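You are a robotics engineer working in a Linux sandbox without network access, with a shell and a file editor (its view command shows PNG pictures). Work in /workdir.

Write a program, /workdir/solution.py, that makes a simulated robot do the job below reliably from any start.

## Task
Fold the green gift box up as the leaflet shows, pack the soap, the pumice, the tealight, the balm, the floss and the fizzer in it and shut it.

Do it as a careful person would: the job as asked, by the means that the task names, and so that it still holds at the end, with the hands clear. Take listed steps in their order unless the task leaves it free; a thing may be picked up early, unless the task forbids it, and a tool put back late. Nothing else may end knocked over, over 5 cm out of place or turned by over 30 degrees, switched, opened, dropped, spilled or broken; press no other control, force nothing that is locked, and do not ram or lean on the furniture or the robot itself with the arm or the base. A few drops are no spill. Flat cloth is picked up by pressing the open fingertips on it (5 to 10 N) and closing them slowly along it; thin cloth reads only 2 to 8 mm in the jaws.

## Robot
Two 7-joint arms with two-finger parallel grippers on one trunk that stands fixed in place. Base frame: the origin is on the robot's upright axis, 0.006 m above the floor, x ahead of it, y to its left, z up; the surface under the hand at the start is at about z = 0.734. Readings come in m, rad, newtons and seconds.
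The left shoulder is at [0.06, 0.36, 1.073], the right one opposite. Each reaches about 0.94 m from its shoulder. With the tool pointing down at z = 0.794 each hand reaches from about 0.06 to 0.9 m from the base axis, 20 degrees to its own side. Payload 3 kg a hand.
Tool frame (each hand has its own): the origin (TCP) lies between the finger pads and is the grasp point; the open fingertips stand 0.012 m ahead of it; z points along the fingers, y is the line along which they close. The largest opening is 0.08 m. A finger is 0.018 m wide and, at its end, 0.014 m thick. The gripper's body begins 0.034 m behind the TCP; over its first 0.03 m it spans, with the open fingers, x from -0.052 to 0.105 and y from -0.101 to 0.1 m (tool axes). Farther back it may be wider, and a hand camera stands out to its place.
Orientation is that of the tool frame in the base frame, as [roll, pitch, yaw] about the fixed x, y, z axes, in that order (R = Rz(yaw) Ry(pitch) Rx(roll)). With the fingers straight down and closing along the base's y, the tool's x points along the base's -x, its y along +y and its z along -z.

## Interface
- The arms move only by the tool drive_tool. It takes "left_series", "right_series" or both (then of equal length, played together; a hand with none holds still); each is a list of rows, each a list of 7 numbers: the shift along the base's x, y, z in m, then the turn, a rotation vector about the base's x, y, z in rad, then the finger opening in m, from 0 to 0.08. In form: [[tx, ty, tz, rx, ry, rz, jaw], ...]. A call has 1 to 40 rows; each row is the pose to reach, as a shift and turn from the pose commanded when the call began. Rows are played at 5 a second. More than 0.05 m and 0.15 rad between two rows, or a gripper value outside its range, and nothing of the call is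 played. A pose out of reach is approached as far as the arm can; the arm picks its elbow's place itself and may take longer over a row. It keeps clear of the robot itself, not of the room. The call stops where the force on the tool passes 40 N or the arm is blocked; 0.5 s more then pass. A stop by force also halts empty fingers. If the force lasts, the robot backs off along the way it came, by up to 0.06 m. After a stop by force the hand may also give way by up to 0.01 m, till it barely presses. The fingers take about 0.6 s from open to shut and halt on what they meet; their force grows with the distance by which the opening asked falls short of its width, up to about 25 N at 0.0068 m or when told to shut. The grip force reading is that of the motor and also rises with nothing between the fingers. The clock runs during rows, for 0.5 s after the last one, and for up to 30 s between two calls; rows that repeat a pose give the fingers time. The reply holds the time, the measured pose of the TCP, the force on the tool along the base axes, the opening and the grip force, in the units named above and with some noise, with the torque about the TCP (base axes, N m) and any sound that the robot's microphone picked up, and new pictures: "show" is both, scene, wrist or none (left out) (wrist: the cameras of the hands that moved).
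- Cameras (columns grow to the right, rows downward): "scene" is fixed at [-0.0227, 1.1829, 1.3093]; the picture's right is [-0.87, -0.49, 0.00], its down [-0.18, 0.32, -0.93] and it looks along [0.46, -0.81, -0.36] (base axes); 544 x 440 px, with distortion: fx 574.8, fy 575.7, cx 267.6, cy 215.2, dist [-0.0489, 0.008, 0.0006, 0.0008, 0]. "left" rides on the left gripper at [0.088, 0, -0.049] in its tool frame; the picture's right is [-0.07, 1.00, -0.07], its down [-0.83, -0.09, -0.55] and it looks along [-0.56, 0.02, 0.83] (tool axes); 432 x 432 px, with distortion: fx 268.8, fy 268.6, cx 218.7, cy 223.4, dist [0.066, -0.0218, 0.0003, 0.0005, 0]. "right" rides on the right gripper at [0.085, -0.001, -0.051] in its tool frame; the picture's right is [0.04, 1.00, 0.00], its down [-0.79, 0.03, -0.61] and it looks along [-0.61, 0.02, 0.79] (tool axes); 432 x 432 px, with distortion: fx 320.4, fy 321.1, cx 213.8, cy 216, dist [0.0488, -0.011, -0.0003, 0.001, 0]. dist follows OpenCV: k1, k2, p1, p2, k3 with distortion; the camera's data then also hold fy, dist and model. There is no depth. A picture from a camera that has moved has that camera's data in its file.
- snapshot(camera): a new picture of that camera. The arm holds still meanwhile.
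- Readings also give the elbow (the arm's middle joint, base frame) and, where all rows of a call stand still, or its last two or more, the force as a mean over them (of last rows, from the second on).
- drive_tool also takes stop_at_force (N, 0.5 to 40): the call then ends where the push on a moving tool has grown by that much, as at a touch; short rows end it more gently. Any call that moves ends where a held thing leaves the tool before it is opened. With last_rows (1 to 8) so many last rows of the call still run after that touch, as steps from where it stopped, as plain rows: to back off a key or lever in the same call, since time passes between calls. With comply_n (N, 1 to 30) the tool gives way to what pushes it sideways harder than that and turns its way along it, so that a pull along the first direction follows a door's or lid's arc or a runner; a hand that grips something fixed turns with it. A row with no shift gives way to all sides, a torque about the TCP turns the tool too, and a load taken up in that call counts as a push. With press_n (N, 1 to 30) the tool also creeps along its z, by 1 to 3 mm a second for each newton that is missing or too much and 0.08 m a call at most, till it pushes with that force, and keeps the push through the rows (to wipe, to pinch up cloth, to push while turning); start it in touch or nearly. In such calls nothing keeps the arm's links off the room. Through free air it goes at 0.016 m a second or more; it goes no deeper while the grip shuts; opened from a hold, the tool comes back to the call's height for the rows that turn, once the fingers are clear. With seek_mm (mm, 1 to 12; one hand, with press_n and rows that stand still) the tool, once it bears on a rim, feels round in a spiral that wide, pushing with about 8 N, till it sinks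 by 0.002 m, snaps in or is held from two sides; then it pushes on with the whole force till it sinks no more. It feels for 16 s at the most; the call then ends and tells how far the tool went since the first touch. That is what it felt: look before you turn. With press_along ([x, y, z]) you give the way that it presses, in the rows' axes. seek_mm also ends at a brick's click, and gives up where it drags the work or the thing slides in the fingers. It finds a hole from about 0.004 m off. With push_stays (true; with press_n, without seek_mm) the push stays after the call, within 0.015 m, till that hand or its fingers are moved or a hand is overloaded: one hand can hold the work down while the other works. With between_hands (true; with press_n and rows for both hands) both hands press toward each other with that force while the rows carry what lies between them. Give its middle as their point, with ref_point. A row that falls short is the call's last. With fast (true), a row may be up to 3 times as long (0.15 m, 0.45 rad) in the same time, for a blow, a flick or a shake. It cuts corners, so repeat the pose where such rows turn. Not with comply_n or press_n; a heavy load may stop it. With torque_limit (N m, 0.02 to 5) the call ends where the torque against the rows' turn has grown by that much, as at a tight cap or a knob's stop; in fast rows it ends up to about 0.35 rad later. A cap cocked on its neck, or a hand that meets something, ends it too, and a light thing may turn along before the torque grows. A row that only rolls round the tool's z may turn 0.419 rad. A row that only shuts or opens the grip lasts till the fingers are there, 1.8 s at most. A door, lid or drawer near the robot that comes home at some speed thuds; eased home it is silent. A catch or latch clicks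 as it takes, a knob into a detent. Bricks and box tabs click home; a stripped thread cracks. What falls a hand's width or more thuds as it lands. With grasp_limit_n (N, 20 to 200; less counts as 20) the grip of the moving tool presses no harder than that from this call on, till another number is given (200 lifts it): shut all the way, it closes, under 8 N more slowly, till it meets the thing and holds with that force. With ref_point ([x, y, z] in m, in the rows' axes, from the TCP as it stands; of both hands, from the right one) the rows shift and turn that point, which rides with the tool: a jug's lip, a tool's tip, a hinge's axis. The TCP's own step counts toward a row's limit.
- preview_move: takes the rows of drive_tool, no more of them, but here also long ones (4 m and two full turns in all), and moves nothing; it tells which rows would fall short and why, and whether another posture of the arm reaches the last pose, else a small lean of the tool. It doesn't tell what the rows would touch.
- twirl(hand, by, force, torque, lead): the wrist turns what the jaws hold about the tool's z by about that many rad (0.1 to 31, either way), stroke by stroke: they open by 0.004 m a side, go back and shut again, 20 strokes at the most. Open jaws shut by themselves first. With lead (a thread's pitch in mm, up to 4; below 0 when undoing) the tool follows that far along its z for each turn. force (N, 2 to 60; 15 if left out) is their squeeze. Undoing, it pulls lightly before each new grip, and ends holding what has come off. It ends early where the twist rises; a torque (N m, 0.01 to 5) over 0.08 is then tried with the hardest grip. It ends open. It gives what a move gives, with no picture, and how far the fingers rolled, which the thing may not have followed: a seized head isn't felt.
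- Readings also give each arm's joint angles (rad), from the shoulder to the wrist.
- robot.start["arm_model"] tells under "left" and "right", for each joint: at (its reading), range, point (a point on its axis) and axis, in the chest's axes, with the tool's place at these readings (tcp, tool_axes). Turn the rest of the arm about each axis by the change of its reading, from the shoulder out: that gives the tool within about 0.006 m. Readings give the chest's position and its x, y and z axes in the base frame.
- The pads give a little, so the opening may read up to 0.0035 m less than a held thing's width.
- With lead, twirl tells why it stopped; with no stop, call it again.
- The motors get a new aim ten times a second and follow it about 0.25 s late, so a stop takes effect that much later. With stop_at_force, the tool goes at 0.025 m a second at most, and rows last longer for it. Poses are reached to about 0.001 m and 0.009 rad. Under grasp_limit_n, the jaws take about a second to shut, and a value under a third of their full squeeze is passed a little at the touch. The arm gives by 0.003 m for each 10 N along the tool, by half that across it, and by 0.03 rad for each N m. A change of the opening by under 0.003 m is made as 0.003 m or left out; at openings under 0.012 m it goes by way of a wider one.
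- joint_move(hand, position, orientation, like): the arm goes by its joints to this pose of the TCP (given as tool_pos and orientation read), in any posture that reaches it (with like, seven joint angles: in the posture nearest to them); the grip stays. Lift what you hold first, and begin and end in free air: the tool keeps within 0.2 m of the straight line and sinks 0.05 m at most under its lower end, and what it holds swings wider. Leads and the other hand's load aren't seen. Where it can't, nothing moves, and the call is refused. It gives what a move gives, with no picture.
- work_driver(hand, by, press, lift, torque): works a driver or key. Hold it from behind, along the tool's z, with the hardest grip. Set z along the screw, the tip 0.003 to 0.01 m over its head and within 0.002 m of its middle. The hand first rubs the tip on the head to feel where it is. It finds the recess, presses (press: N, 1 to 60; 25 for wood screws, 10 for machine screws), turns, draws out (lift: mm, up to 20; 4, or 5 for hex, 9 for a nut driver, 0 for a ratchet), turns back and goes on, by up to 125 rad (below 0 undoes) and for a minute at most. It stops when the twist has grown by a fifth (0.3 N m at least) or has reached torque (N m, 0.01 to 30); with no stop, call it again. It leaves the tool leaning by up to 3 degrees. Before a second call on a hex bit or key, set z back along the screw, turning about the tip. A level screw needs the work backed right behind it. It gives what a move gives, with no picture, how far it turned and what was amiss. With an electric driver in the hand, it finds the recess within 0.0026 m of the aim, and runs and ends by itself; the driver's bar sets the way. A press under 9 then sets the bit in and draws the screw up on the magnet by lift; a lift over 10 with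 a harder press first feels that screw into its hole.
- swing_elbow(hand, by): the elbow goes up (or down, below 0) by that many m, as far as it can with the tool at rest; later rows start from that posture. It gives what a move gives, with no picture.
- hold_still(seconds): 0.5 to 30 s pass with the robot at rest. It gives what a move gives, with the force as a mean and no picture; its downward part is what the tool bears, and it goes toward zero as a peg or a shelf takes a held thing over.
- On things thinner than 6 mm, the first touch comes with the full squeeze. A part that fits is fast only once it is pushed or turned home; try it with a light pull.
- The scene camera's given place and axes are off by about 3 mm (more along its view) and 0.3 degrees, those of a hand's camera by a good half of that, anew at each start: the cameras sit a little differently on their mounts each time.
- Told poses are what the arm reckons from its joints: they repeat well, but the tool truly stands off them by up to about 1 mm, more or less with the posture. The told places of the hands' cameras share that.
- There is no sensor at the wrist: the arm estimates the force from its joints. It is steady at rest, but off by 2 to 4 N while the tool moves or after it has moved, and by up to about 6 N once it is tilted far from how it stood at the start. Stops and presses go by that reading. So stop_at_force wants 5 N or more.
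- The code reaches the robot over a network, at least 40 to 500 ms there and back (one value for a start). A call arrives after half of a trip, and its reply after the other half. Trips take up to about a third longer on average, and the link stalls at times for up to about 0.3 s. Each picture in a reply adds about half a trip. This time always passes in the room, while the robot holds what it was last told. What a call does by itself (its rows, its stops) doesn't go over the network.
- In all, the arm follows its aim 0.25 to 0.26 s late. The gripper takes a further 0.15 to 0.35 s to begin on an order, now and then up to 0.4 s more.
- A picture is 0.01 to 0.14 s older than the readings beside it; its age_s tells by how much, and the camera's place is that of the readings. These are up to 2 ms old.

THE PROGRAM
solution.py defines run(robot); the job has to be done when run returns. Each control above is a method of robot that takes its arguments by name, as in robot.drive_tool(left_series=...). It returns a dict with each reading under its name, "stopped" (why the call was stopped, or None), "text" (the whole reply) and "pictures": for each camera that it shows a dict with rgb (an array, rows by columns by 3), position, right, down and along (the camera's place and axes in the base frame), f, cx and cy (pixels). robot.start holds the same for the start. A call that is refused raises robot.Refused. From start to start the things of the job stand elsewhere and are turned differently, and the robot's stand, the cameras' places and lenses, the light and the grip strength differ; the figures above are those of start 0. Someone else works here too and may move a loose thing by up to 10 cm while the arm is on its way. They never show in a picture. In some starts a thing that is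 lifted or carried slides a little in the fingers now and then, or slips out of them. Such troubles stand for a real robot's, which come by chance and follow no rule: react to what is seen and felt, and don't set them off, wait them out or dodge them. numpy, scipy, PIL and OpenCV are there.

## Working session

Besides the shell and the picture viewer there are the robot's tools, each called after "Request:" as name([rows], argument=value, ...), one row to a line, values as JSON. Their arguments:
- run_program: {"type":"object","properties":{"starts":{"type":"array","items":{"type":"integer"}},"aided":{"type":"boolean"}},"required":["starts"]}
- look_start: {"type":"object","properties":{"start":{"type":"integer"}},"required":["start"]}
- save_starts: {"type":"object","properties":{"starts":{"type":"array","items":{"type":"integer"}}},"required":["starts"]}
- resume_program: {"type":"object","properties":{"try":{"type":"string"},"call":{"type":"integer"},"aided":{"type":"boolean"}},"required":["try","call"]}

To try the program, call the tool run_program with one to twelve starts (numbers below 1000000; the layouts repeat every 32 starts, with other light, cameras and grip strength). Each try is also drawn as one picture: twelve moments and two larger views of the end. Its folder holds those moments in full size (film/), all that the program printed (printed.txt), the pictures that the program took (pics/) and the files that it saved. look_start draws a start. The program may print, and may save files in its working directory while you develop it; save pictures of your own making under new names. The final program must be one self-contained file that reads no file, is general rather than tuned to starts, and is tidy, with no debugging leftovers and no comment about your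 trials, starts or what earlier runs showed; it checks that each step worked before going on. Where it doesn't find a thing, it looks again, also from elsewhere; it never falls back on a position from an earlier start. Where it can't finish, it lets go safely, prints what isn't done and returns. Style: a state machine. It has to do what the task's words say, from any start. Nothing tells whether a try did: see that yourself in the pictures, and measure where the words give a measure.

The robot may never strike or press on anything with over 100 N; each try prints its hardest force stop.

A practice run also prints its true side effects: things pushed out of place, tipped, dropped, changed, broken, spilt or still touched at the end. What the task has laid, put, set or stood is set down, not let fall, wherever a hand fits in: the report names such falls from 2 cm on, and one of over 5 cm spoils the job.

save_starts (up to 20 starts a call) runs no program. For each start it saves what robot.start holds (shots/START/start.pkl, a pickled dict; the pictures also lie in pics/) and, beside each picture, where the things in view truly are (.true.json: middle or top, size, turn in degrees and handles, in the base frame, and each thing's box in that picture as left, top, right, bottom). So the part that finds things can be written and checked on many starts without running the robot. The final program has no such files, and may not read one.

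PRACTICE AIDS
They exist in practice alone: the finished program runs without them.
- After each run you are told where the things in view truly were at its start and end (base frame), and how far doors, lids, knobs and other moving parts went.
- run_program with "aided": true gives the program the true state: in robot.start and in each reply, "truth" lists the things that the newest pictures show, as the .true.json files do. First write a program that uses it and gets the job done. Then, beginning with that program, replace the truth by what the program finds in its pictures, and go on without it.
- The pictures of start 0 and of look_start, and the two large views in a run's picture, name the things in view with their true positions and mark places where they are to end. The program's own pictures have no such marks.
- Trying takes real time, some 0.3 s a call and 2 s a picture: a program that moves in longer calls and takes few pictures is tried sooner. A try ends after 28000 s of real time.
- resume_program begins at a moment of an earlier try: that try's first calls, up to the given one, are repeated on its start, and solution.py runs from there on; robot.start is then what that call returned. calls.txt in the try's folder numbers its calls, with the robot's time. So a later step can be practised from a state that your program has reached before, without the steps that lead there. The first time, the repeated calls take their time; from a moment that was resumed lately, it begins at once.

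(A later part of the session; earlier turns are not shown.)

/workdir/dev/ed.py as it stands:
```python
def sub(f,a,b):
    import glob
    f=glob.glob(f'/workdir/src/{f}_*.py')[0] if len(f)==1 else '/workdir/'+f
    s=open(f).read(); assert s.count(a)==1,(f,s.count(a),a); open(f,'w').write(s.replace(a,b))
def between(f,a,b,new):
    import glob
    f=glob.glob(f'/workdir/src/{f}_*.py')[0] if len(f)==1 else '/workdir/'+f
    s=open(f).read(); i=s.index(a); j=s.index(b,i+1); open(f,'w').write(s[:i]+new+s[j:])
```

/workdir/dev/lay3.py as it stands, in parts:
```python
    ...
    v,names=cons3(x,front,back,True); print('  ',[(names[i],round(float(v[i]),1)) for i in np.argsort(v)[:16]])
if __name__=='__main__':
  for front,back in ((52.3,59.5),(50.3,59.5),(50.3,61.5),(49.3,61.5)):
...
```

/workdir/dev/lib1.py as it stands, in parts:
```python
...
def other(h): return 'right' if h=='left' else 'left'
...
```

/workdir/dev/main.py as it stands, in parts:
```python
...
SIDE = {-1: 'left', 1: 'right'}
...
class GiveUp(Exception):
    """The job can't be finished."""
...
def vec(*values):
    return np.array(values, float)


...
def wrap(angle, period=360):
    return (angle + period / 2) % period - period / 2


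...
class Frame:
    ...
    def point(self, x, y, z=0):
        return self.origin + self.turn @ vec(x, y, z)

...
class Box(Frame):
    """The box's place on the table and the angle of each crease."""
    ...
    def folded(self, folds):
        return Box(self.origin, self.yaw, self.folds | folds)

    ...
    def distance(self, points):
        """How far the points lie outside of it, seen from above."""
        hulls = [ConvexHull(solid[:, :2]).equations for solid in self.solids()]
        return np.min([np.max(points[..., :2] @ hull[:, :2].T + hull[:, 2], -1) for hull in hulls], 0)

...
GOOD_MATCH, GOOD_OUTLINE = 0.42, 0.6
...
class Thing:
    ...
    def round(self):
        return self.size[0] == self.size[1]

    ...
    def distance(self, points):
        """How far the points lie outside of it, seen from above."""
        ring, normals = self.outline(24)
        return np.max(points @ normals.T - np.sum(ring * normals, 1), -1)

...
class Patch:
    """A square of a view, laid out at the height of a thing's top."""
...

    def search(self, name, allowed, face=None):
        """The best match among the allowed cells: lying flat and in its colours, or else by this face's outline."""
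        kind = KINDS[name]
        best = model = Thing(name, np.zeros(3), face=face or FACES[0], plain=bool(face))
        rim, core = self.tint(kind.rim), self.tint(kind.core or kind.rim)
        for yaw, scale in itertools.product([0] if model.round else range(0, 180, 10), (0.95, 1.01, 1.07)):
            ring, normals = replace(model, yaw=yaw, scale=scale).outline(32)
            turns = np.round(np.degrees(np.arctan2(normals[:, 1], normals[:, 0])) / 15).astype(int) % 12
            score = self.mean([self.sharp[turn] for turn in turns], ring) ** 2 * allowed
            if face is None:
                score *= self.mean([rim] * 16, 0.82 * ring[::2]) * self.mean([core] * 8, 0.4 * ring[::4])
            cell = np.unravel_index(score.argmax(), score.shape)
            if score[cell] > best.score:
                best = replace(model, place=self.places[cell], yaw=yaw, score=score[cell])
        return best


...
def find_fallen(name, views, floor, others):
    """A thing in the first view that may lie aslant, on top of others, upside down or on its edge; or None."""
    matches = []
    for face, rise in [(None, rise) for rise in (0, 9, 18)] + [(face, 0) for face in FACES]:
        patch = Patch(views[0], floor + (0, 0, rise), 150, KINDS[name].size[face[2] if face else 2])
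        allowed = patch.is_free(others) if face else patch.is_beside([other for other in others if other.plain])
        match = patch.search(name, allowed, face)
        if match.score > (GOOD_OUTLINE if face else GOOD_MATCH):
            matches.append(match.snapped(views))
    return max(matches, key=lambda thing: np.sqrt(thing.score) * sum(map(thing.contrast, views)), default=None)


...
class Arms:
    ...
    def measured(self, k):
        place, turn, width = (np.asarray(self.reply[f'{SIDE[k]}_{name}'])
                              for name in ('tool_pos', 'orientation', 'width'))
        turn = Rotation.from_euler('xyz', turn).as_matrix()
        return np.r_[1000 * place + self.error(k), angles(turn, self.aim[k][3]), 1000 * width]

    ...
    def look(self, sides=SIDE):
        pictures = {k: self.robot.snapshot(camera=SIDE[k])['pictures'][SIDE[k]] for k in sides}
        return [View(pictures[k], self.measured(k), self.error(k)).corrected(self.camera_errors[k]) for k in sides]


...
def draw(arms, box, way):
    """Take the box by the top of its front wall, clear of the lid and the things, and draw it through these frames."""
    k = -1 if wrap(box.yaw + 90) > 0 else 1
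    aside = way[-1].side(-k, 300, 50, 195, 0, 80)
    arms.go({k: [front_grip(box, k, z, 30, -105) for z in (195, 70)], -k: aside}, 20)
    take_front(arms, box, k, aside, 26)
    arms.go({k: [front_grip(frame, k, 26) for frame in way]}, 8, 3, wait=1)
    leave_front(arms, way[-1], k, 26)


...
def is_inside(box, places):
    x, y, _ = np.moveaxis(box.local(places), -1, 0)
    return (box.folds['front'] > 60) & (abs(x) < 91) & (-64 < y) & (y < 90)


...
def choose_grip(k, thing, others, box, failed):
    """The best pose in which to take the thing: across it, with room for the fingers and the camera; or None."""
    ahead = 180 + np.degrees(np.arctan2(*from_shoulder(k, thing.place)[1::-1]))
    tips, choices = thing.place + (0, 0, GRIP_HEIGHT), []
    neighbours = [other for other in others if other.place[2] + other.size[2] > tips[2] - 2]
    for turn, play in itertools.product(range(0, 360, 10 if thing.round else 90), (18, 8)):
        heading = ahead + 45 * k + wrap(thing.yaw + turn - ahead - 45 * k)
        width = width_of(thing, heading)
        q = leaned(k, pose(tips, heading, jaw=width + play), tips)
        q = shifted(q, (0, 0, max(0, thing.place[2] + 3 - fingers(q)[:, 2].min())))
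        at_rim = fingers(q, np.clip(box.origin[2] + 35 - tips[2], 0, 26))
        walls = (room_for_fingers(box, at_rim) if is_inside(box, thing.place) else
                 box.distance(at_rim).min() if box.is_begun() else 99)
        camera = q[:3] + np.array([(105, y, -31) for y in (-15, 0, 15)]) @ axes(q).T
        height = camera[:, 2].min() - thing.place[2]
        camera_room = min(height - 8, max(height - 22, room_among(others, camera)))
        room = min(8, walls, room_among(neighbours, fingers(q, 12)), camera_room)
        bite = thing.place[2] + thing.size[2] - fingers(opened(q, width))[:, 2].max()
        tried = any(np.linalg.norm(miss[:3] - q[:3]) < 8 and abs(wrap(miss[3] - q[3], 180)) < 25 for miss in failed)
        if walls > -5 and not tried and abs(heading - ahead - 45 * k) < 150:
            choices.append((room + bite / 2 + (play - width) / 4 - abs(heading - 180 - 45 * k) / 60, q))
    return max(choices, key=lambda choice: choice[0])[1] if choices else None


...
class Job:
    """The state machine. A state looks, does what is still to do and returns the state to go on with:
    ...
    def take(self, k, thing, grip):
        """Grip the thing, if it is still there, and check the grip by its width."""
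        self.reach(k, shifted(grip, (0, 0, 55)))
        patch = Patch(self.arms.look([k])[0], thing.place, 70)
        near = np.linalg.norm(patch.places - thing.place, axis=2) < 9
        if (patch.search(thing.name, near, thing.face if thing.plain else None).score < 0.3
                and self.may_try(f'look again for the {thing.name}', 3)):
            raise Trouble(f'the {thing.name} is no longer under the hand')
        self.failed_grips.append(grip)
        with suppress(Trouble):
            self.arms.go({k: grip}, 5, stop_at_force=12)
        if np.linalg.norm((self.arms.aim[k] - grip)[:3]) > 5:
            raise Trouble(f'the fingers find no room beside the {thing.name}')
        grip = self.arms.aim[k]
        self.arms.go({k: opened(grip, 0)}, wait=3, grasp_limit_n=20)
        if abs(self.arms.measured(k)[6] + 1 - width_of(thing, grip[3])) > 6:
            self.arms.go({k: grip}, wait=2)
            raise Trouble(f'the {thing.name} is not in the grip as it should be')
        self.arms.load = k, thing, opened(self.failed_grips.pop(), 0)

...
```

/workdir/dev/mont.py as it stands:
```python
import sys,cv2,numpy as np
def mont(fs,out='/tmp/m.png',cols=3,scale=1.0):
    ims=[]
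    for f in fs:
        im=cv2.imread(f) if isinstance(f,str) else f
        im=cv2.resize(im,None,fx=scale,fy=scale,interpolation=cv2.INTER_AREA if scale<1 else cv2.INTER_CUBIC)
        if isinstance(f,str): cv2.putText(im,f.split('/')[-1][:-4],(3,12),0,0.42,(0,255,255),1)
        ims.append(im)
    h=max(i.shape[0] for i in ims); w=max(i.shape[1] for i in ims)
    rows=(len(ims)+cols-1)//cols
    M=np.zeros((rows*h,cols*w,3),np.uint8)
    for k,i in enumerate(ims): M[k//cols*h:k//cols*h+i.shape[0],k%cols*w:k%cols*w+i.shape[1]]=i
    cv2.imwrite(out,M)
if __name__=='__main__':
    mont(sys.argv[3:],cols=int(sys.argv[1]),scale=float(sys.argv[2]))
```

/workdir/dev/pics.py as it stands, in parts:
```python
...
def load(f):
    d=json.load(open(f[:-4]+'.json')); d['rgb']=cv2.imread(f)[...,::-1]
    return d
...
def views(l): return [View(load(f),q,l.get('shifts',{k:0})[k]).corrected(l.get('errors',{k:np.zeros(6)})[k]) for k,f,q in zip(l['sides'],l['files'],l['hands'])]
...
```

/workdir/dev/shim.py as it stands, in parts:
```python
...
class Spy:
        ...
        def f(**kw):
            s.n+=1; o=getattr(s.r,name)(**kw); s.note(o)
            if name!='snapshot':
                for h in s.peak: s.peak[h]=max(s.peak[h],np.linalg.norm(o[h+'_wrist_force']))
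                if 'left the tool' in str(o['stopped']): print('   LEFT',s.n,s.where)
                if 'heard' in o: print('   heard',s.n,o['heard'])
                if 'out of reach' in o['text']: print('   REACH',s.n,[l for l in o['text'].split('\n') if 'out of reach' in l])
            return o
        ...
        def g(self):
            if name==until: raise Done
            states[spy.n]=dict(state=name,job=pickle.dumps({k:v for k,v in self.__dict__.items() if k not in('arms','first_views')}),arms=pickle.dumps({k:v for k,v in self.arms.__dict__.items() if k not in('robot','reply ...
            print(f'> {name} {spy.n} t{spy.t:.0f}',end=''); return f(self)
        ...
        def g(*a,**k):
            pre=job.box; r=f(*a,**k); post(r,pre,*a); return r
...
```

View /workdir/runs/097_start2005/film.png

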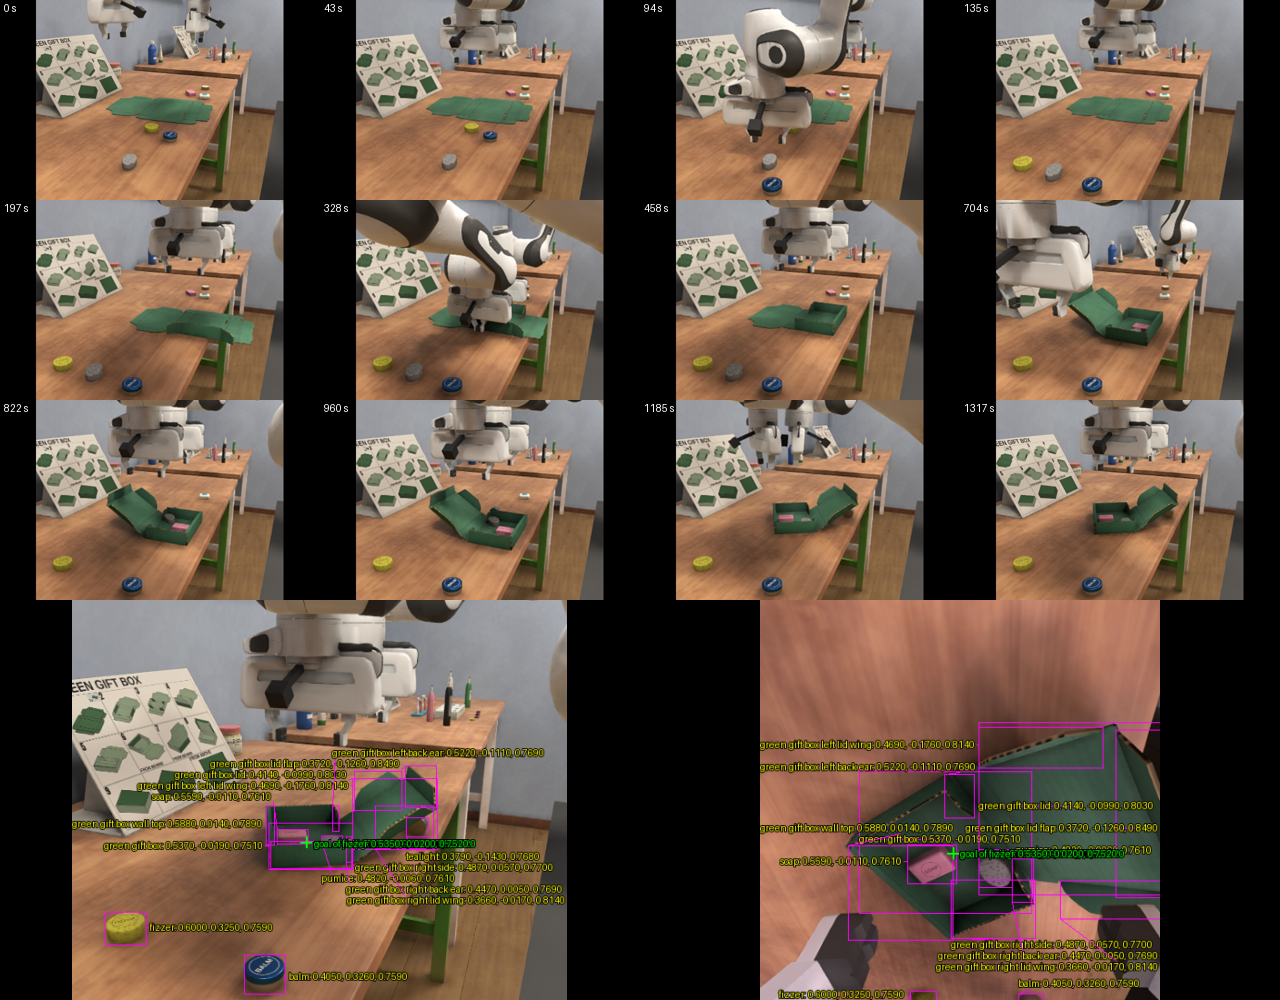

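```bash
cd /workdir; python dev/mont.py 6 0.58 runs/097_start2005/pics/{421_right,424_right,433_right,435_right,442_right,451_right,460_right,474_right,480_right,489_right,498_right,502_right,511_right,525_right,531_right,535_right,549_left,550_right}.png
```

```text
(no output)
```

View /tmp/m.png

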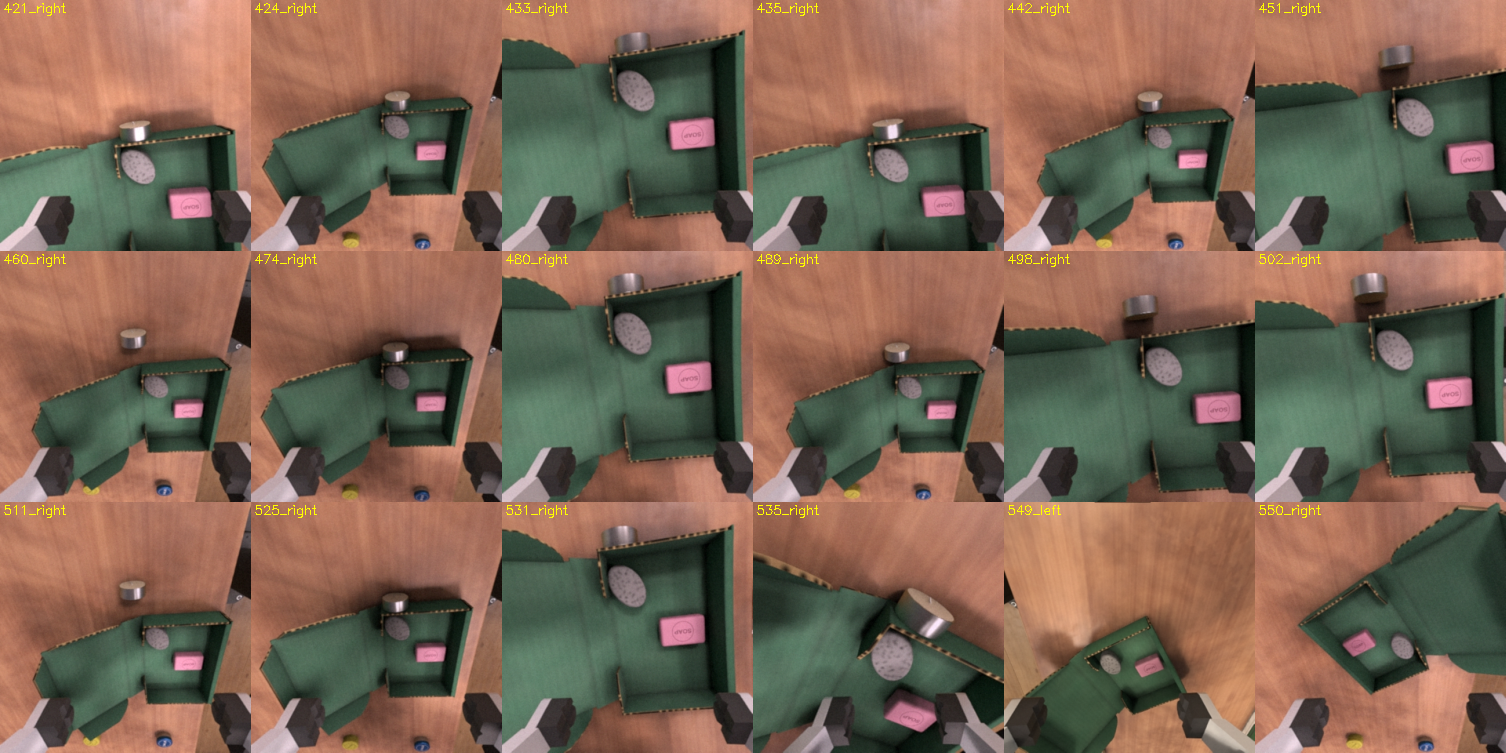

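```bash
cd /workdir; python dev/mont.py 6 0.58 runs/097_start2005/pics/{384_right,393_right,395_right,397_left,401_left,411_right}.png runs/097_start2008/pics/{372_right,374_right,392_right,395_right,552_right,555_right}.png; dev/use "stop_on_trouble=4"; cat dev/shim.py | head -90
```

```text
import sys,pickle,os,time,traceback
import main
from main import *
np.set_printoptions(precision=1,suppress=True,linewidth=220)
NAME={'front wall':'front','wall top':'top','inner wall':'inner','back wall':'back','lid flap':'flap','left lid wing':'left wing','right lid wing':'right wing'}
def ab(n): return ''.join(w[0] for w in n.split()) if ' ' in n else n[:2]
class Done(BaseException): pass
class Spy:
    def __init__(s,r,n=0):
        s.r=r; s.n=n; s.T={}; s.fresh={}; s.Refused=r.Refused; s.start=r.start; s.peak={'left':0,'right':0}; s.note(r.start); s.det=open('detail.txt','w',buffering=1); s.where=''
    def note(s,o):
        s.t=o.get('time') or s.__dict__.get('t',0)
        for t in o.get('truth') or []:
            n=t['name'].replace('green gift box ','').replace('green gift ',''); n=NAME.get(n,n); s.T[n]=s.fresh[n]=t
    def __getattr__(s,name):
        def f(**kw):
            s.n+=1; o=getattr(s.r,name)(**kw); s.note(o)
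            if name!='snapshot':
                for h in s.peak: s.peak[h]=max(s.peak[h],np.linalg.norm(o[h+'_wrist_force']))
                if 'left the tool' in str(o['stopped']): print('   LEFT',s.n,s.where)
                if 'heard' in o: print('   heard',s.n,o['heard'])
                if 'out of reach' in o['text']: print('   REACH',s.n,[l for l in o['text'].split('\n') if 'out of reach' in l])
            return o
        return f
def run(robot,until=None,resume=None,film=(),stop_on_trouble=False,margin=False):
    sys.stdout=open('log.txt','w',buffering=1)
    assert bool(resume)==(robot.start['time']>0),'wrong tool'
    if resume:
        D=pickle.load(open(f'/workdir/runs/{resume[0]}/states.pkl','rb'))[resume[1]]; spy=Spy(robot,resume[1])
        job=Job.__new__(Job); job.fallen=set(); job.failed_grips=[]; job.__dict__.update(pickle.loads(D['job'])); job.arms=Arms.__new__(Arms); job.arms.__dict__.update(pickle.loads(D['arms'])); job.arms.robot=spy; job.arms.reply=robot.start; job.arms.load=None; job.arms.postures=ELBOWS_WIDE if job.arms.postures[0][0]<0 else ELBOWS_UP
    else: spy=Spy(robot); job=Job(spy)
    states={}; looks=[]
    def truthline():
        b=spy.T.get('box'); return ' '.join(f"{ab(n)}{t['now']:.0f}" for n,t in spy.fresh.items() if 'now' in t and abs(t['now'])>1.5)+(f" {b['centre']} {b['yaw']} {b['tilt']}" if b else '')
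    def wrapstate(name):
        f=getattr(Job,name)
        def g(self):
            if name==until: raise Done
            states[spy.n]=dict(state=name,job=pickle.dumps({k:v for k,v in self.__dict__.items() if k not in('arms','first_views')}),arms=pickle.dumps({k:v for k,v in self.arms.__dict__.items() if k not in('robot','reply','seen')}))
            print(f'> {name} {spy.n} t{spy.t:.0f}',end=''); return f(self)
        g.__name__=name; setattr(Job,name,g)
    for n in STATES:
        if hasattr(Job,n): wrapstate(n)
    def after(owner,name,post):
        f=getattr(owner,name)
        def g(*a,**k):
            pre=job.box; r=f(*a,**k); post(r,pre,*a); return r
        setattr(owner,name,g)
    def sawbox(views,pre,self,names=(),*a):
        b=self.box; t=spy.T.get('box'); s=f'  box sup {b.support(views):.2f}'
        s+=f" err {(b.origin-1000*np.array(t['centre']))[:2]} {wrap(b.yaw-t['yaw']):.1f}" if t else ''
        print(s,'at',self.edge.local(b.origin)[:2].round(),f'{wrap(b.yaw-self.edge.yaw):.0f}',' '.join(f"{ab(n)} {b.folds[n]:.0f}"+(f"/{spy.T[n]['now']:.0f}" if n in spy.fresh else '') for n in PANELS if n in names))
    after(Job,'see_box',sawbox)
    look=Arms.look
    def lookx(self,sides=SIDE):
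        pics=[]; snap=spy.snapshot; n0=spy.n; old=spy.fresh; spy.fresh={}
        def sn(camera): o=snap(camera=camera); pics.append((o['pictures'][camera],self.measured(-1 if camera=='left' else 1))); return o
        spy.snapshot=sn; r=look(self,sides); del spy.snapshot
        if pics: looks.append(dict(n=spy.n,by=sys._getframe(1).f_code.co_name,hands=[q for p,q in pics],sides=list(sides),box=job.box,unchanged=job.unchanged,errors=self.camera_errors,shifts={k:self.error(k) for k in SIDE},things=dict(job.things),T=dict(spy.T),fresh=list(spy.fresh),table=job.table,names=sys._getframe(1).f_locals.get('names'),thing=sys._getframe(1).f_locals.get('thing') or sys._getframe(2).f_locals.get('name')))
        else: spy.fresh=old
        return r
    Arms.look=lookx
    def err(t):
        u=spy.T.get(t.name)
        return f"{t.name[:4]} {t.score:.2f}"+(f" e{(t.place-1000*np.array(u['centre']))[:2]}"+('' if t.round else f" {wrap(t.yaw-u['yaw'],180):.0f}")+f" w{t.size[1]-1000*u['size'][1]:.0f}"+(f" TILT{u['tilt']}" if u['tilt']>2 else '') if u else f' {t.place[:2].round()}')
    after(Job,'see_thing',lambda t,*a:print('  saw',err(t),(t.face,round(t.place[2]-job.table)) if t.plain or t.place[2]>job.table+4 else ''))
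    after(Job,'see_contents',lambda r,*a:r and print('  in:',*[err(t)+f' r{room_for_lid(job.box,t.outline()[0]):.0f};' for t in ([r[n] for n in KINDS if n in r][-1 if len(r)<6 else 0:])]))
    after(main,'choose_slot',lambda t,*a:print('  slot',job.box.local(t.place)[:2]-SLOTS[t.name][:2],f'room {t.score:.1f}'))
    after(Job,'feel_table',lambda r,*a:print(f'  table {job.table:.1f}',spy.T['box']['foot_top_z'] if spy.T else '',job.edge.origin[0],round(job.edge.yaw,1),[f'{t.score:.2f}' for t in job.things.values()]))
    after(Arms,'correct',lambda r,pre,self,k,e:print(f' [{k} err {self.wide_errors[k]}]',end=''))
    def stroke(owner,name):
        f=getattr(owner,name)
        def g(*a,**k):
            spy.peak={'left':0,'right':0}; spy.where=name
            try: r=f(*a,**k)
            finally: spy.where=''
            print(f'  {name}',a[2] if len(a)>2 and isinstance(a[2],int) else '',f"F {spy.peak['left']:.0f} {spy.peak['right']:.0f}",'' if r is None else np.round(r,1)); return r
        setattr(owner,name,g)
    for n in STROKES:
        if hasattr(main,n): stroke(main,n)
    play=Arms.play
    def playx(self,rows,options):
        if spy.where in film: spy.fresh={}; options=dict(options,show='both')
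        try: play(self,rows,options)
        finally: print(spy.n,sys._getframe(2).f_code.co_name,sys._getframe(2).f_lineno,*[f"|{(self.measured(k)-self.aim[k])[:3]} F{np.round(self.reply[h+'_wrist_force']).astype(int)} w{self.measured(k)[6]:.1f} q{np.degrees(self.reply[h+'_joint angles']).round().astype(int).tolist()}" for k,h in SIDE.items()],truthline() if spy.where in film else '',file=spy.det)
        if margin and spy.where:
            d=(self.aim[1]-self.aim[-1])[:3]*(1,1,0)
            if np.linalg.norm(d)<200:
                spy.n+=1; o=robot.preview_move(left_series=[[0,-0.002*i,0,0,0,0,self.aim[-1][6]/1000] for i in range(1,21)]); t=o['text'] if isinstance(o,dict) else str(o)
                if 'meet' in t: print('     margin',sys._getframe(2).f_code.co_name,sys._getframe(2).f_lineno,t[:130].replace('\n',' '),np.round(self.reply['left_elbow'],2).tolist(),np.round(self.reply['right_elbow'],2).tolist())
```

View /tmp/m.png

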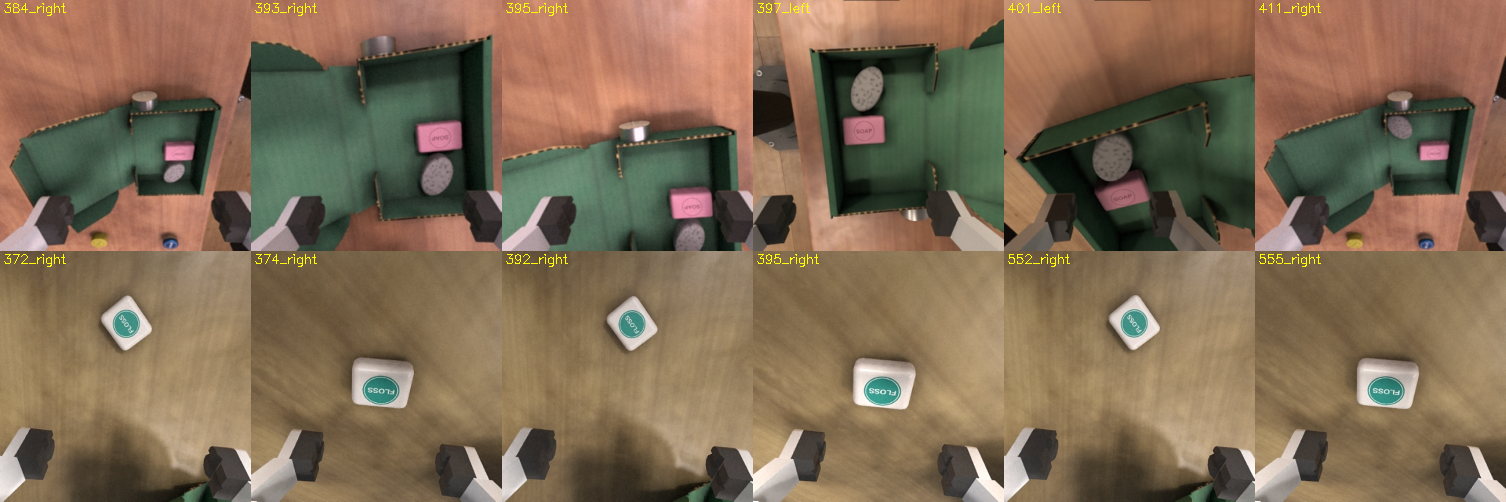

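Request:
run_program(starts=[2005,2008], aided=true)

```text
start 2005: the program ran to its end; ended at 1069 s after 491 calls; force stops 0; side effects: none; picture: runs/098_start2005/film.png
truly, at the start (base frame, m): green gift box middle [0.526, -0.164, 0.751], turned -81.0 degrees; soap middle [0.53, -0.385, 0.758], turned 132.0 degrees; green gift box inside top [0.528, -0.164, 0.752], turned -81.0 degrees; pumice middle [0.463, 0.245, 0.758], turned -70.0 degrees; tealight middle [0.496, -0.503, 0.757], turned 96.0 degrees; balm middle [0.429, 0.079, 0.759], turned -94.0 degrees; floss middle [0.457, -0.359, 0.758], turned -163.0 degrees; fizzer middle [0.507, 0.047, 0.759], turned -127.0 degrees; green gift box right front ear middle [0.461, -0.287, 0.751], turned to 0.0 degrees (shut 90.0, open 0.0); green gift box right side middle [0.544, -0.273, 0.751], turned to 0.0 degrees (shut 90.0, open 0.0); green gift box right back ear middle [0.626, -0.259, 0.751], turned to 0.0 degrees (shut 90.0, open 0.0); green gift box left lid wing middle [0.672, -0.038, 0.751], turned to 0.0 degrees (shut 90.0, open 0.0); green gift box left back ear middle [0.59, -0.042, 0.751], turned to 0.0 degrees (shut 90.0, open 0.0); green gift box front wall middle [0.444, -0.177, 0.751], turned to -0.0 degrees (shut 90.0, open 0.0); green gift box wall top middle [0.422, -0.181, 0.751], turned to -0.0 degrees (shut 90.0, open 0.0); green gift box inner wall middle [0.4, -0.185, 0.751], turned to 0.0 degrees (shut 90.0, open 0.0)
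truly, at the end (base frame, m): green gift box middle [0.446, 0.011, 0.751], turned -87.0 degrees; green gift box inside top [0.448, 0.011, 0.752], turned -87.0 degrees; green gift box left lid wing middle [0.446, 0.099, 0.776], turned to 87.6 degrees (shut 90.0, open 0.0); green gift box right lid wing middle [0.455, -0.076, 0.776], turned to 87.5 degrees (shut 90.0, open 0.0); green gift box left side middle [0.441, 0.102, 0.77], turned to 91.7 degrees (shut 90.0, open 0.0); green gift box right side middle [0.451, -0.08, 0.77], turned to 91.5 degrees (shut 90.0, open 0.0); green gift box lid middle [0.453, 0.011, 0.789], turned to 92.6 degrees (shut 90.0, open 0.0); green gift box back wall middle [0.511, 0.014, 0.77], turned to 86.5 degrees (shut 90.0, open 0.0); green gift box wall top middle [0.385, 0.007, 0.788], turned to 94.9 degrees (shut 90.0, open 0.0); green gift box lid flap middle [0.393, 0.008, 0.776], turned to 86.3 degrees (shut 90.0, open 0.0); green gift box inner wall middle [0.389, 0.008, 0.769], turned to 84.0 degrees (shut 90.0, open 0.0); green gift box front wall middle [0.382, 0.007, 0.77], turned to 89.2 degrees (shut 90.0, open 0.0)
truly, parts that move: green gift box right front ear turns from 90 (shut) to 0 (open) degrees: 0 at the start, -66.1 to 161.9 on the way, 89.5 at the end; green gift box right side turns from 90 (shut) to 0 (open) degrees: 0 at the start, 0 to 156.5 on the way, 91.5 at the end; green gift box right back ear turns from 90 (shut) to 0 (open) degrees: 0 at the start, -66 to 156.7 on the way, 89.3 at the end; green gift box left lid wing turns from 90 (shut) to 0 (open) degrees: 0 at the start, 0 to 110.4 on the way, 87.6 at the end; green gift box left back ear turns from 90 (shut) to 0 (open) degrees: 0 at the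 start, -68.1 to 155.3 on the way, 89.3 at the end; green gift box front wall turns from 90 (shut) to 0 (open) degrees: -0 at the start, -0.1 to 91.6 on the way, 89.2 at the end; green gift box wall top turns from 90 (shut) to 0 (open) degrees: -0 at the start, -0 to 98.6 on the way, 94.9 at the end; green gift box inner wall turns from 90 (shut) to 0 (open) degrees: 0 at the start, 0 to 110.5 on the way, 84 at the end

start 2008: the program ran to its end; ended at 821 s after 381 calls; force stops 0; side effects: none; picture: runs/098_start2008/film.png
truly, at the start (base frame, m): green gift box middle [0.602, 0.003, 0.747], turned -96.0 degrees; soap middle [0.562, 0.367, 0.754], turned -137.0 degrees; green gift box inside top [0.603, 0.003, 0.748], turned -96.0 degrees; pumice middle [0.491, -0.189, 0.756], turned 140.0 degrees; tealight middle [0.536, 0.239, 0.754], turned 140.0 degrees; balm middle [0.522, -0.31, 0.754], turned -125.0 degrees; floss middle [0.687, -0.172, 0.754], turned -48.0 degrees; fizzer middle [0.72, 0.34, 0.755], turned -84.0 degrees; green gift box right side middle [0.589, -0.107, 0.747], turned to 0.0 degrees (shut 90.0, open 0.0); green gift box left front ear middle [0.53, 0.122, 0.747], turned to 0.0 degrees (shut 90.0, open 0.0); green gift box right front ear middle [0.505, -0.097, 0.747], turned to 0.0 degrees (shut 90.0, open 0.0); green gift box right back ear middle [0.671, -0.116, 0.747], turned to 0.0 degrees (shut 90.0, open 0.0); green gift box left side middle [0.614, 0.113, 0.747], turned to 0.0 degrees (shut 90.0, open 0.0); green gift box right lid wing middle [0.753, -0.116, 0.747], turned to 0.0 degrees (shut 90.0, open 0.0); green gift box inner wall middle [0.475, 0.017, 0.747], turned to 0.0 degrees (shut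 90.0, open 0.0); green gift box wall top middle [0.497, 0.015, 0.747], turned to -0.0 degrees (shut 90.0, open 0.0)
truly, at the end (base frame, m): green gift box middle [0.539, 0.005, 0.747], turned -91.0 degrees; green gift box inside top [0.541, 0.005, 0.748], turned -91.0 degrees; green gift box left lid wing middle [0.545, 0.092, 0.772], turned to 87.6 degrees (shut 90.0, open 0.0); green gift box right lid wing middle [0.543, -0.083, 0.772], turned to 87.6 degrees (shut 90.0, open 0.0); green gift box left side middle [0.541, 0.096, 0.766], turned to 91.5 degrees (shut 90.0, open 0.0); green gift box right side middle [0.538, -0.086, 0.766], turned to 91.5 degrees (shut 90.0, open 0.0); green gift box lid middle [0.547, 0.004, 0.786], turned to 92.3 degrees (shut 90.0, open 0.0); green gift box back wall middle [0.605, 0.004, 0.766], turned to 86.5 degrees (shut 90.0, open 0.0); green gift box wall top middle [0.478, 0.006, 0.785], turned to 89.6 degrees (shut 90.0, open 0.0); green gift box lid flap middle [0.487, 0.005, 0.773], turned to 86.5 degrees (shut 90.0, open 0.0); green gift box inner wall middle [0.482, 0.005, 0.766], turned to 89.4 degrees (shut 90.0, open 0.0); green gift box front wall middle [0.475, 0.006, 0.766], turned to 89.2 degrees (shut 90.0, open 0.0)
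truly, parts that move: green gift box right side turns from 90 (shut) to 0 (open) degrees: 0 at the start, 0 to 156 on the way, 91.5 at the end; green gift box left front ear turns from 90 (shut) to 0 (open) degrees: 0 at the start, -61.9 to 159.4 on the way, 89.5 at the end; green gift box right front ear turns from 90 (shut) to 0 (open) degrees: 0 at the start, -64.4 to 159.1 on the way, 89.5 at the end; green gift box right back ear turns from 90 (shut) to 0 (open) degrees: 0 at the start, -64.3 to 155.7 on the way, 89.3 at the end; green gift box left side turns from 90 (shut) to 0 (open) degrees: 0 at the start, -0.1 to 155.2 on the way, 91.5 at the end; green gift box right lid wing turns from 90 (shut) to 0 (open) degrees: 0 at the start, -0.4 to 102.6 on the way, 87.6 at the end; green gift box inner wall turns from 90 (shut) to 0 (open) degrees: 0 at the start, 0 to 108.7 on the way, 89.4 at the end; green gift box wall top turns from 90 (shut) to 0 (open) degrees: -0 at the start, -0 to 98.8 on the way, 89.6 at the end
```

```bash
cd /workdir/dev; cat > gripcheck.py <<'EOF'
from main import *
box=Box((538,0,747),-91).folded({'front':90,'left side':90,'right side':90})
for name in ('floss','soap','pumice'):
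    bad=[]
    for k,yaw,scale,xy in itertools.product(SIDE,range(0,180,3),(0.9,0.95,1.0),((718,277),(480,420))):
        t=Thing(name,vec(xy[0],-k*xy[1],747),yaw,scale); g=choose_grip(k,t,[],box,[])
        if abs(wrap(g[3]-yaw,180))>10: bad.append((k,yaw,scale,xy))
    print(name,len(bad),bad[:6])
EOF
python gripcheck.py
cat > /tmp/e.py <<'EOF'
from ed import *
sub('f','''            choices.append((room + bite / 2 + (play - width) / 4 - abs(heading - 180 - 45 * k) / 60, q))''',
'''            awkward = abs(heading - 180 - 45 * k) / 60 + 2 * (not thing.round and turn % 180 > 0)
            choices.append((room + bite / 2 + (play - width) / 4 - awkward, q))''')
sub('c','''    def search(self, name, allowed, face=None):''','''    def still_shows(self, thing):
        """How well the thing is matched at its known place."""
        near = np.linalg.norm((self.places - thing.place)[..., :2], axis=2) < 9
        return self.search(thing.name, near, thing.face if thing.plain else None).score

    def search(self, name, allowed, face=None):''')
sub('c','''    matches = []
    for face, rise in [(None''','''    matches, ground = [], Patch(views[0], floor, 190)
    for face, rise in [(None''')
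sub('c','''        if match.score > (GOOD_OUTLINE if face else GOOD_MATCH):''','''        rivals = [ground.still_shows(other) for other in others if other.distance(match.place) < 10]
        if match.score > max([GOOD_OUTLINE] if face else [GOOD_MATCH, *rivals]):''')
sub('g','''        patch = Patch(self.arms.look([k])[0], thing.place, 70)
        near = np.linalg.norm(patch.places - thing.place, axis=2) < 9
        if (patch.search(thing.name, near, thing.face if thing.plain else None).score < 0.3
''','''        if (Patch(self.arms.look([k])[0], thing.place, 70).still_shows(thing) < 0.3
''')
sub('e','''    k = -1 if wrap(box.yaw + 90) > 0 else 1
    aside''','''    if abs(wrap(box.yaw + 90)) > 100:
        raise GiveUp('the open box is turned too far round to be drawn back')
    k = -1 if wrap(box.yaw + 90) > 0 else 1
    aside''')
sub('dev/shim.py',"    else: spy=Spy(robot); job=Job(spy)\n","    else: spy=Spy(robot); job=Job(spy)\n    if resume and D.get('resync'): job.arms.aim={k:job.arms.measured(k) for k in SIDE}\n")
EOF
PYTHONPATH=. python /tmp/e.py; ./mk; python gripcheck.py
cat > borrow.py <<'EOF'
import pickle,glob,sys
from main import *
def call_of(run,pic):
    pics=[int(f.split('/')[-1][:3]) for f in sorted(glob.glob(f'/workdir/runs/{run}/pics/*.png'))]; pics=[p for p in pics if p]
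    calls=[int(l.split()[0]) for l in open(f'/workdir/runs/{run}/calls.txt') if 'snapshot' in l]
    return calls[pics.index(pic)]
def borrow(run,donor,pic,count,fallen=None):
    S=pickle.load(open(f'/workdir/runs/{donor}/states.pkl','rb'))
    for n,D in sorted(S.items()):
        J=pickle.loads(D['job'])
        if D['state']=='pack' and sum(bool(is_inside(J['box'],t.place)) for t in J['things'].values())==count and not J['fallen']: break
    if fallen: J['things'][fallen[0]]=replace(J['things'][fallen[0]],place=J['box'].point(*fallen[1])); J['fallen']={fallen[0]}
    D=dict(D,job=pickle.dumps(J),resync=True); c=call_of(run,pic)-1
    pickle.dump({c:D},open(f'/workdir/runs/{run}/states.pkl','wb')); print(run,c,n,{k:t.place[:2].round().tolist() for k,t in J['things'].items()})
if __name__=='__main__':
    borrow('097_start2005','098_start2005',383,2,('tealight',(75,30)))
    borrow('097_start2008','098_start2008',383,4)
EOF
python borrow.py
```

```text
floss 16 [(-1, 42, 0.9, (718, 277)), (-1, 42, 0.9, (480, 420)), (-1, 45, 0.9, (718, 277)), (-1, 45, 0.9, (480, 420)), (-1, 45, 0.95, (718, 277)), (-1, 45, 0.95, (480, 420))]
soap 0 []
pumice 0 []
floss 0 []
soap 0 []
pumice 0 []
097_start2005 334 335 {'tealight': [479.0, -66.0], 'fizzer': [599.0, 324.0], 'balm': [407.0, 326.0], 'soap': [424.0, 10.0], 'floss': [457.0, -360.0], 'pumice': [428.0, 61.0]}
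097_start2008 333 313 {'tealight': [568.0, -50.0], 'fizzer': [722.0, 340.0], 'balm': [569.0, 41.0], 'pumice': [525.0, 57.0], 'soap': [518.0, 6.0], 'floss': [716.0, -276.0]}
```

```bash
cd /workdir; dev/use "resume=('097_start2005',334),stop_on_trouble=4,until='shut_lid'"; cat solution.py
```

```text
import sys; sys.path.insert(0,'/workdir/dev')
import shim
def run(robot): shim.run(robot,resume=('097_start2005',334),stop_on_trouble=4,until='shut_lid')
```

Request:
resume_program(try="097_start2005", call=334, aided=true)

```text
start 2005: the program ran to its end; ended at 1345 s after 428 calls; force stops 0; side effects: none; picture: runs/099_start2005/film.png
truly, at the start (base frame, m): green gift box middle [0.526, -0.164, 0.751], turned -81.0 degrees; soap middle [0.53, -0.385, 0.758], turned 132.0 degrees; green gift box inside top [0.528, -0.164, 0.752], turned -81.0 degrees; pumice middle [0.463, 0.245, 0.758], turned -70.0 degrees; tealight middle [0.496, -0.503, 0.757], turned 96.0 degrees; balm middle [0.429, 0.079, 0.759], turned -94.0 degrees; floss middle [0.457, -0.359, 0.758], turned -163.0 degrees; fizzer middle [0.507, 0.047, 0.759], turned -127.0 degrees; green gift box right front ear middle [0.461, -0.287, 0.751], turned to 0.0 degrees (shut 90.0, open 0.0); green gift box right side middle [0.544, -0.273, 0.751], turned to 0.0 degrees (shut 90.0, open 0.0); green gift box right back ear middle [0.626, -0.259, 0.751], turned to 0.0 degrees (shut 90.0, open 0.0); green gift box left lid wing middle [0.672, -0.038, 0.751], turned to 0.0 degrees (shut 90.0, open 0.0); green gift box left back ear middle [0.59, -0.042, 0.751], turned to 0.0 degrees (shut 90.0, open 0.0); green gift box front wall middle [0.444, -0.177, 0.751], turned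 to -0.0 degrees (shut 90.0, open 0.0); green gift box wall top middle [0.422, -0.181, 0.751], turned to -0.0 degrees (shut 90.0, open 0.0); green gift box inner wall middle [0.4, -0.185, 0.751], turned to 0.0 degrees (shut 90.0, open 0.0)
truly, at the end (base frame, m): green gift box middle [0.441, 0.008, 0.751], turned -86.0 degrees; soap middle [0.421, 0.011, 0.761], turned 3.0 degrees; green gift box inside top [0.443, 0.008, 0.752], turned -86.0 degrees; pumice middle [0.425, 0.06, 0.761], turned 66.0 degrees; tealight middle [0.487, -0.09, 0.768], turned 1.0 degrees; balm middle [0.405, 0.326, 0.759], turned -94.0 degrees; floss middle [0.457, -0.359, 0.758], turned -163.0 degrees; fizzer middle [0.6, 0.325, 0.759], turned -127.0 degrees; green gift box left lid wing middle [0.575, 0.112, 0.815], turned to 56.7 degrees (shut 90.0, open 0.0); green gift box right lid wing middle [0.588, -0.077, 0.815], turned to 55.9 degrees (shut 90.0, open 0.0); green gift box lid flap middle [0.635, 0.021, 0.851], turned to 56.8 degrees (shut 90.0, open 0.0); green gift box left back ear middle [0.498, 0.081, 0.769], turned to 86.5 degrees (shut 90.0, open 0.0); green gift box left side middle [0.435, 0.099, 0.77], turned to 91.0 degrees (shut 90.0, open 0.0); green gift box right side middle [0.447, -0.083, 0.77], turned to 91.3 degrees (shut 90.0, open 0.0); green gift box lid middle [0.586, 0.018, 0.804], turned to -0.4 degrees (shut 90.0, open 0.0); green gift box right back ear middle [0.507, -0.057, 0.769], turned to 86.9 degrees (shut 90.0, open 0.0)
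truly, parts that move: green gift box right front ear turns from 90 (shut) to 0 (open) degrees: 0 at the start, -66.4 to 159.9 on the way, 89.5 at the end; green gift box right side turns from 90 (shut) to 0 (open) degrees: 0 at the start, 0 to 156.6 on the way, 91.3 at the end; green gift box right back ear turns from 90 (shut) to 0 (open) degrees: 0 at the start, -66.4 to 155.5 on the way, 86.9 at the end; green gift box left lid wing turns from 90 (shut) to 0 (open) degrees: 0 at the start, -0.1 to 103.7 on the way, 56.7 at the end; green gift box left back ear turns from 90 (shut) to 0 (open) degrees: 0 at the start, -65.5 to 154.9 on the way, 86.5 at the end; green gift box front wall turns from 90 (shut) to 0 (open) degrees: -0 at the start, -0.1 to 91.6 on the way, 89.3 at the end; green gift box wall top turns from 90 (shut) to 0 (open) degrees: -0 at the start, -0 to 98.3 on the way, 80.8 at the end; green gift box inner wall turns from 90 (shut) to 0 (open) degrees: 0 at the start, 0 to 109.9 on the way, 98 at the end
```

```bash
cd /workdir; d=$(ls -d runs/099_*); echo $d; cut -c1-170 $d/log.txt | head -70
```

```text
runs/099_start2005
> pack 334 t730  box sup 0.80 err [ 0.1 -0.7] -0.2 at [ -0. 110.] 0 ba 33 li -0/-0
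  in: pumi 4.29 e[0.3 0. ] -3 w-0 r7;
pack: the tealight is not to be seen
  at 438 lw57 rw56 fl57 lbe86 ls91 rs91 rbe87 [0.441, 0.008, 0.751] -86.0 0
> pack 442 t886  box sup 0.81 err [-0.1 -0.3] -0.2 at [ -0. 110.] 0 ba 33 li -0/-0
  in: pumi 4.29 e[0.1 0.3] -4 w-0 r7;
pack: the tealight is not to be seen
  at 546 lw57 rw56 fl57 ls91 lbe86 rs91 rbe87 [0.441, 0.008, 0.751] -86.0 0
> pack 550 t1043  box sup 0.77 err [-0.1 -0.5] -0.1 at [ -0. 110.] 0 ba 34 li -1/-0
  in: pumi 4.29 e[ 0.1 -0. ] -4 w-0 r7;
pack: the tealight is not to be seen
  at 654 lw57 rw56 fl57 lbe86 ls91 rs91 rbe87 [0.441, 0.008, 0.751] -86.0 0
> pack 658 t1197  box sup 0.79 err [-0.  -0.5] -0.2 at [ -0. 110.] -0 ba 33 li -0/-0
  in: pumi 4.29 e[0.2 0. ] -5 w-0 r7;
pack: the tealight is not to be seen
  at 762 lw57 rw56 fl57 lbe86 ls91 rs91 rbe87 [0.441, 0.008, 0.751] -86.0 0
end 762 1338 cpu 97
```

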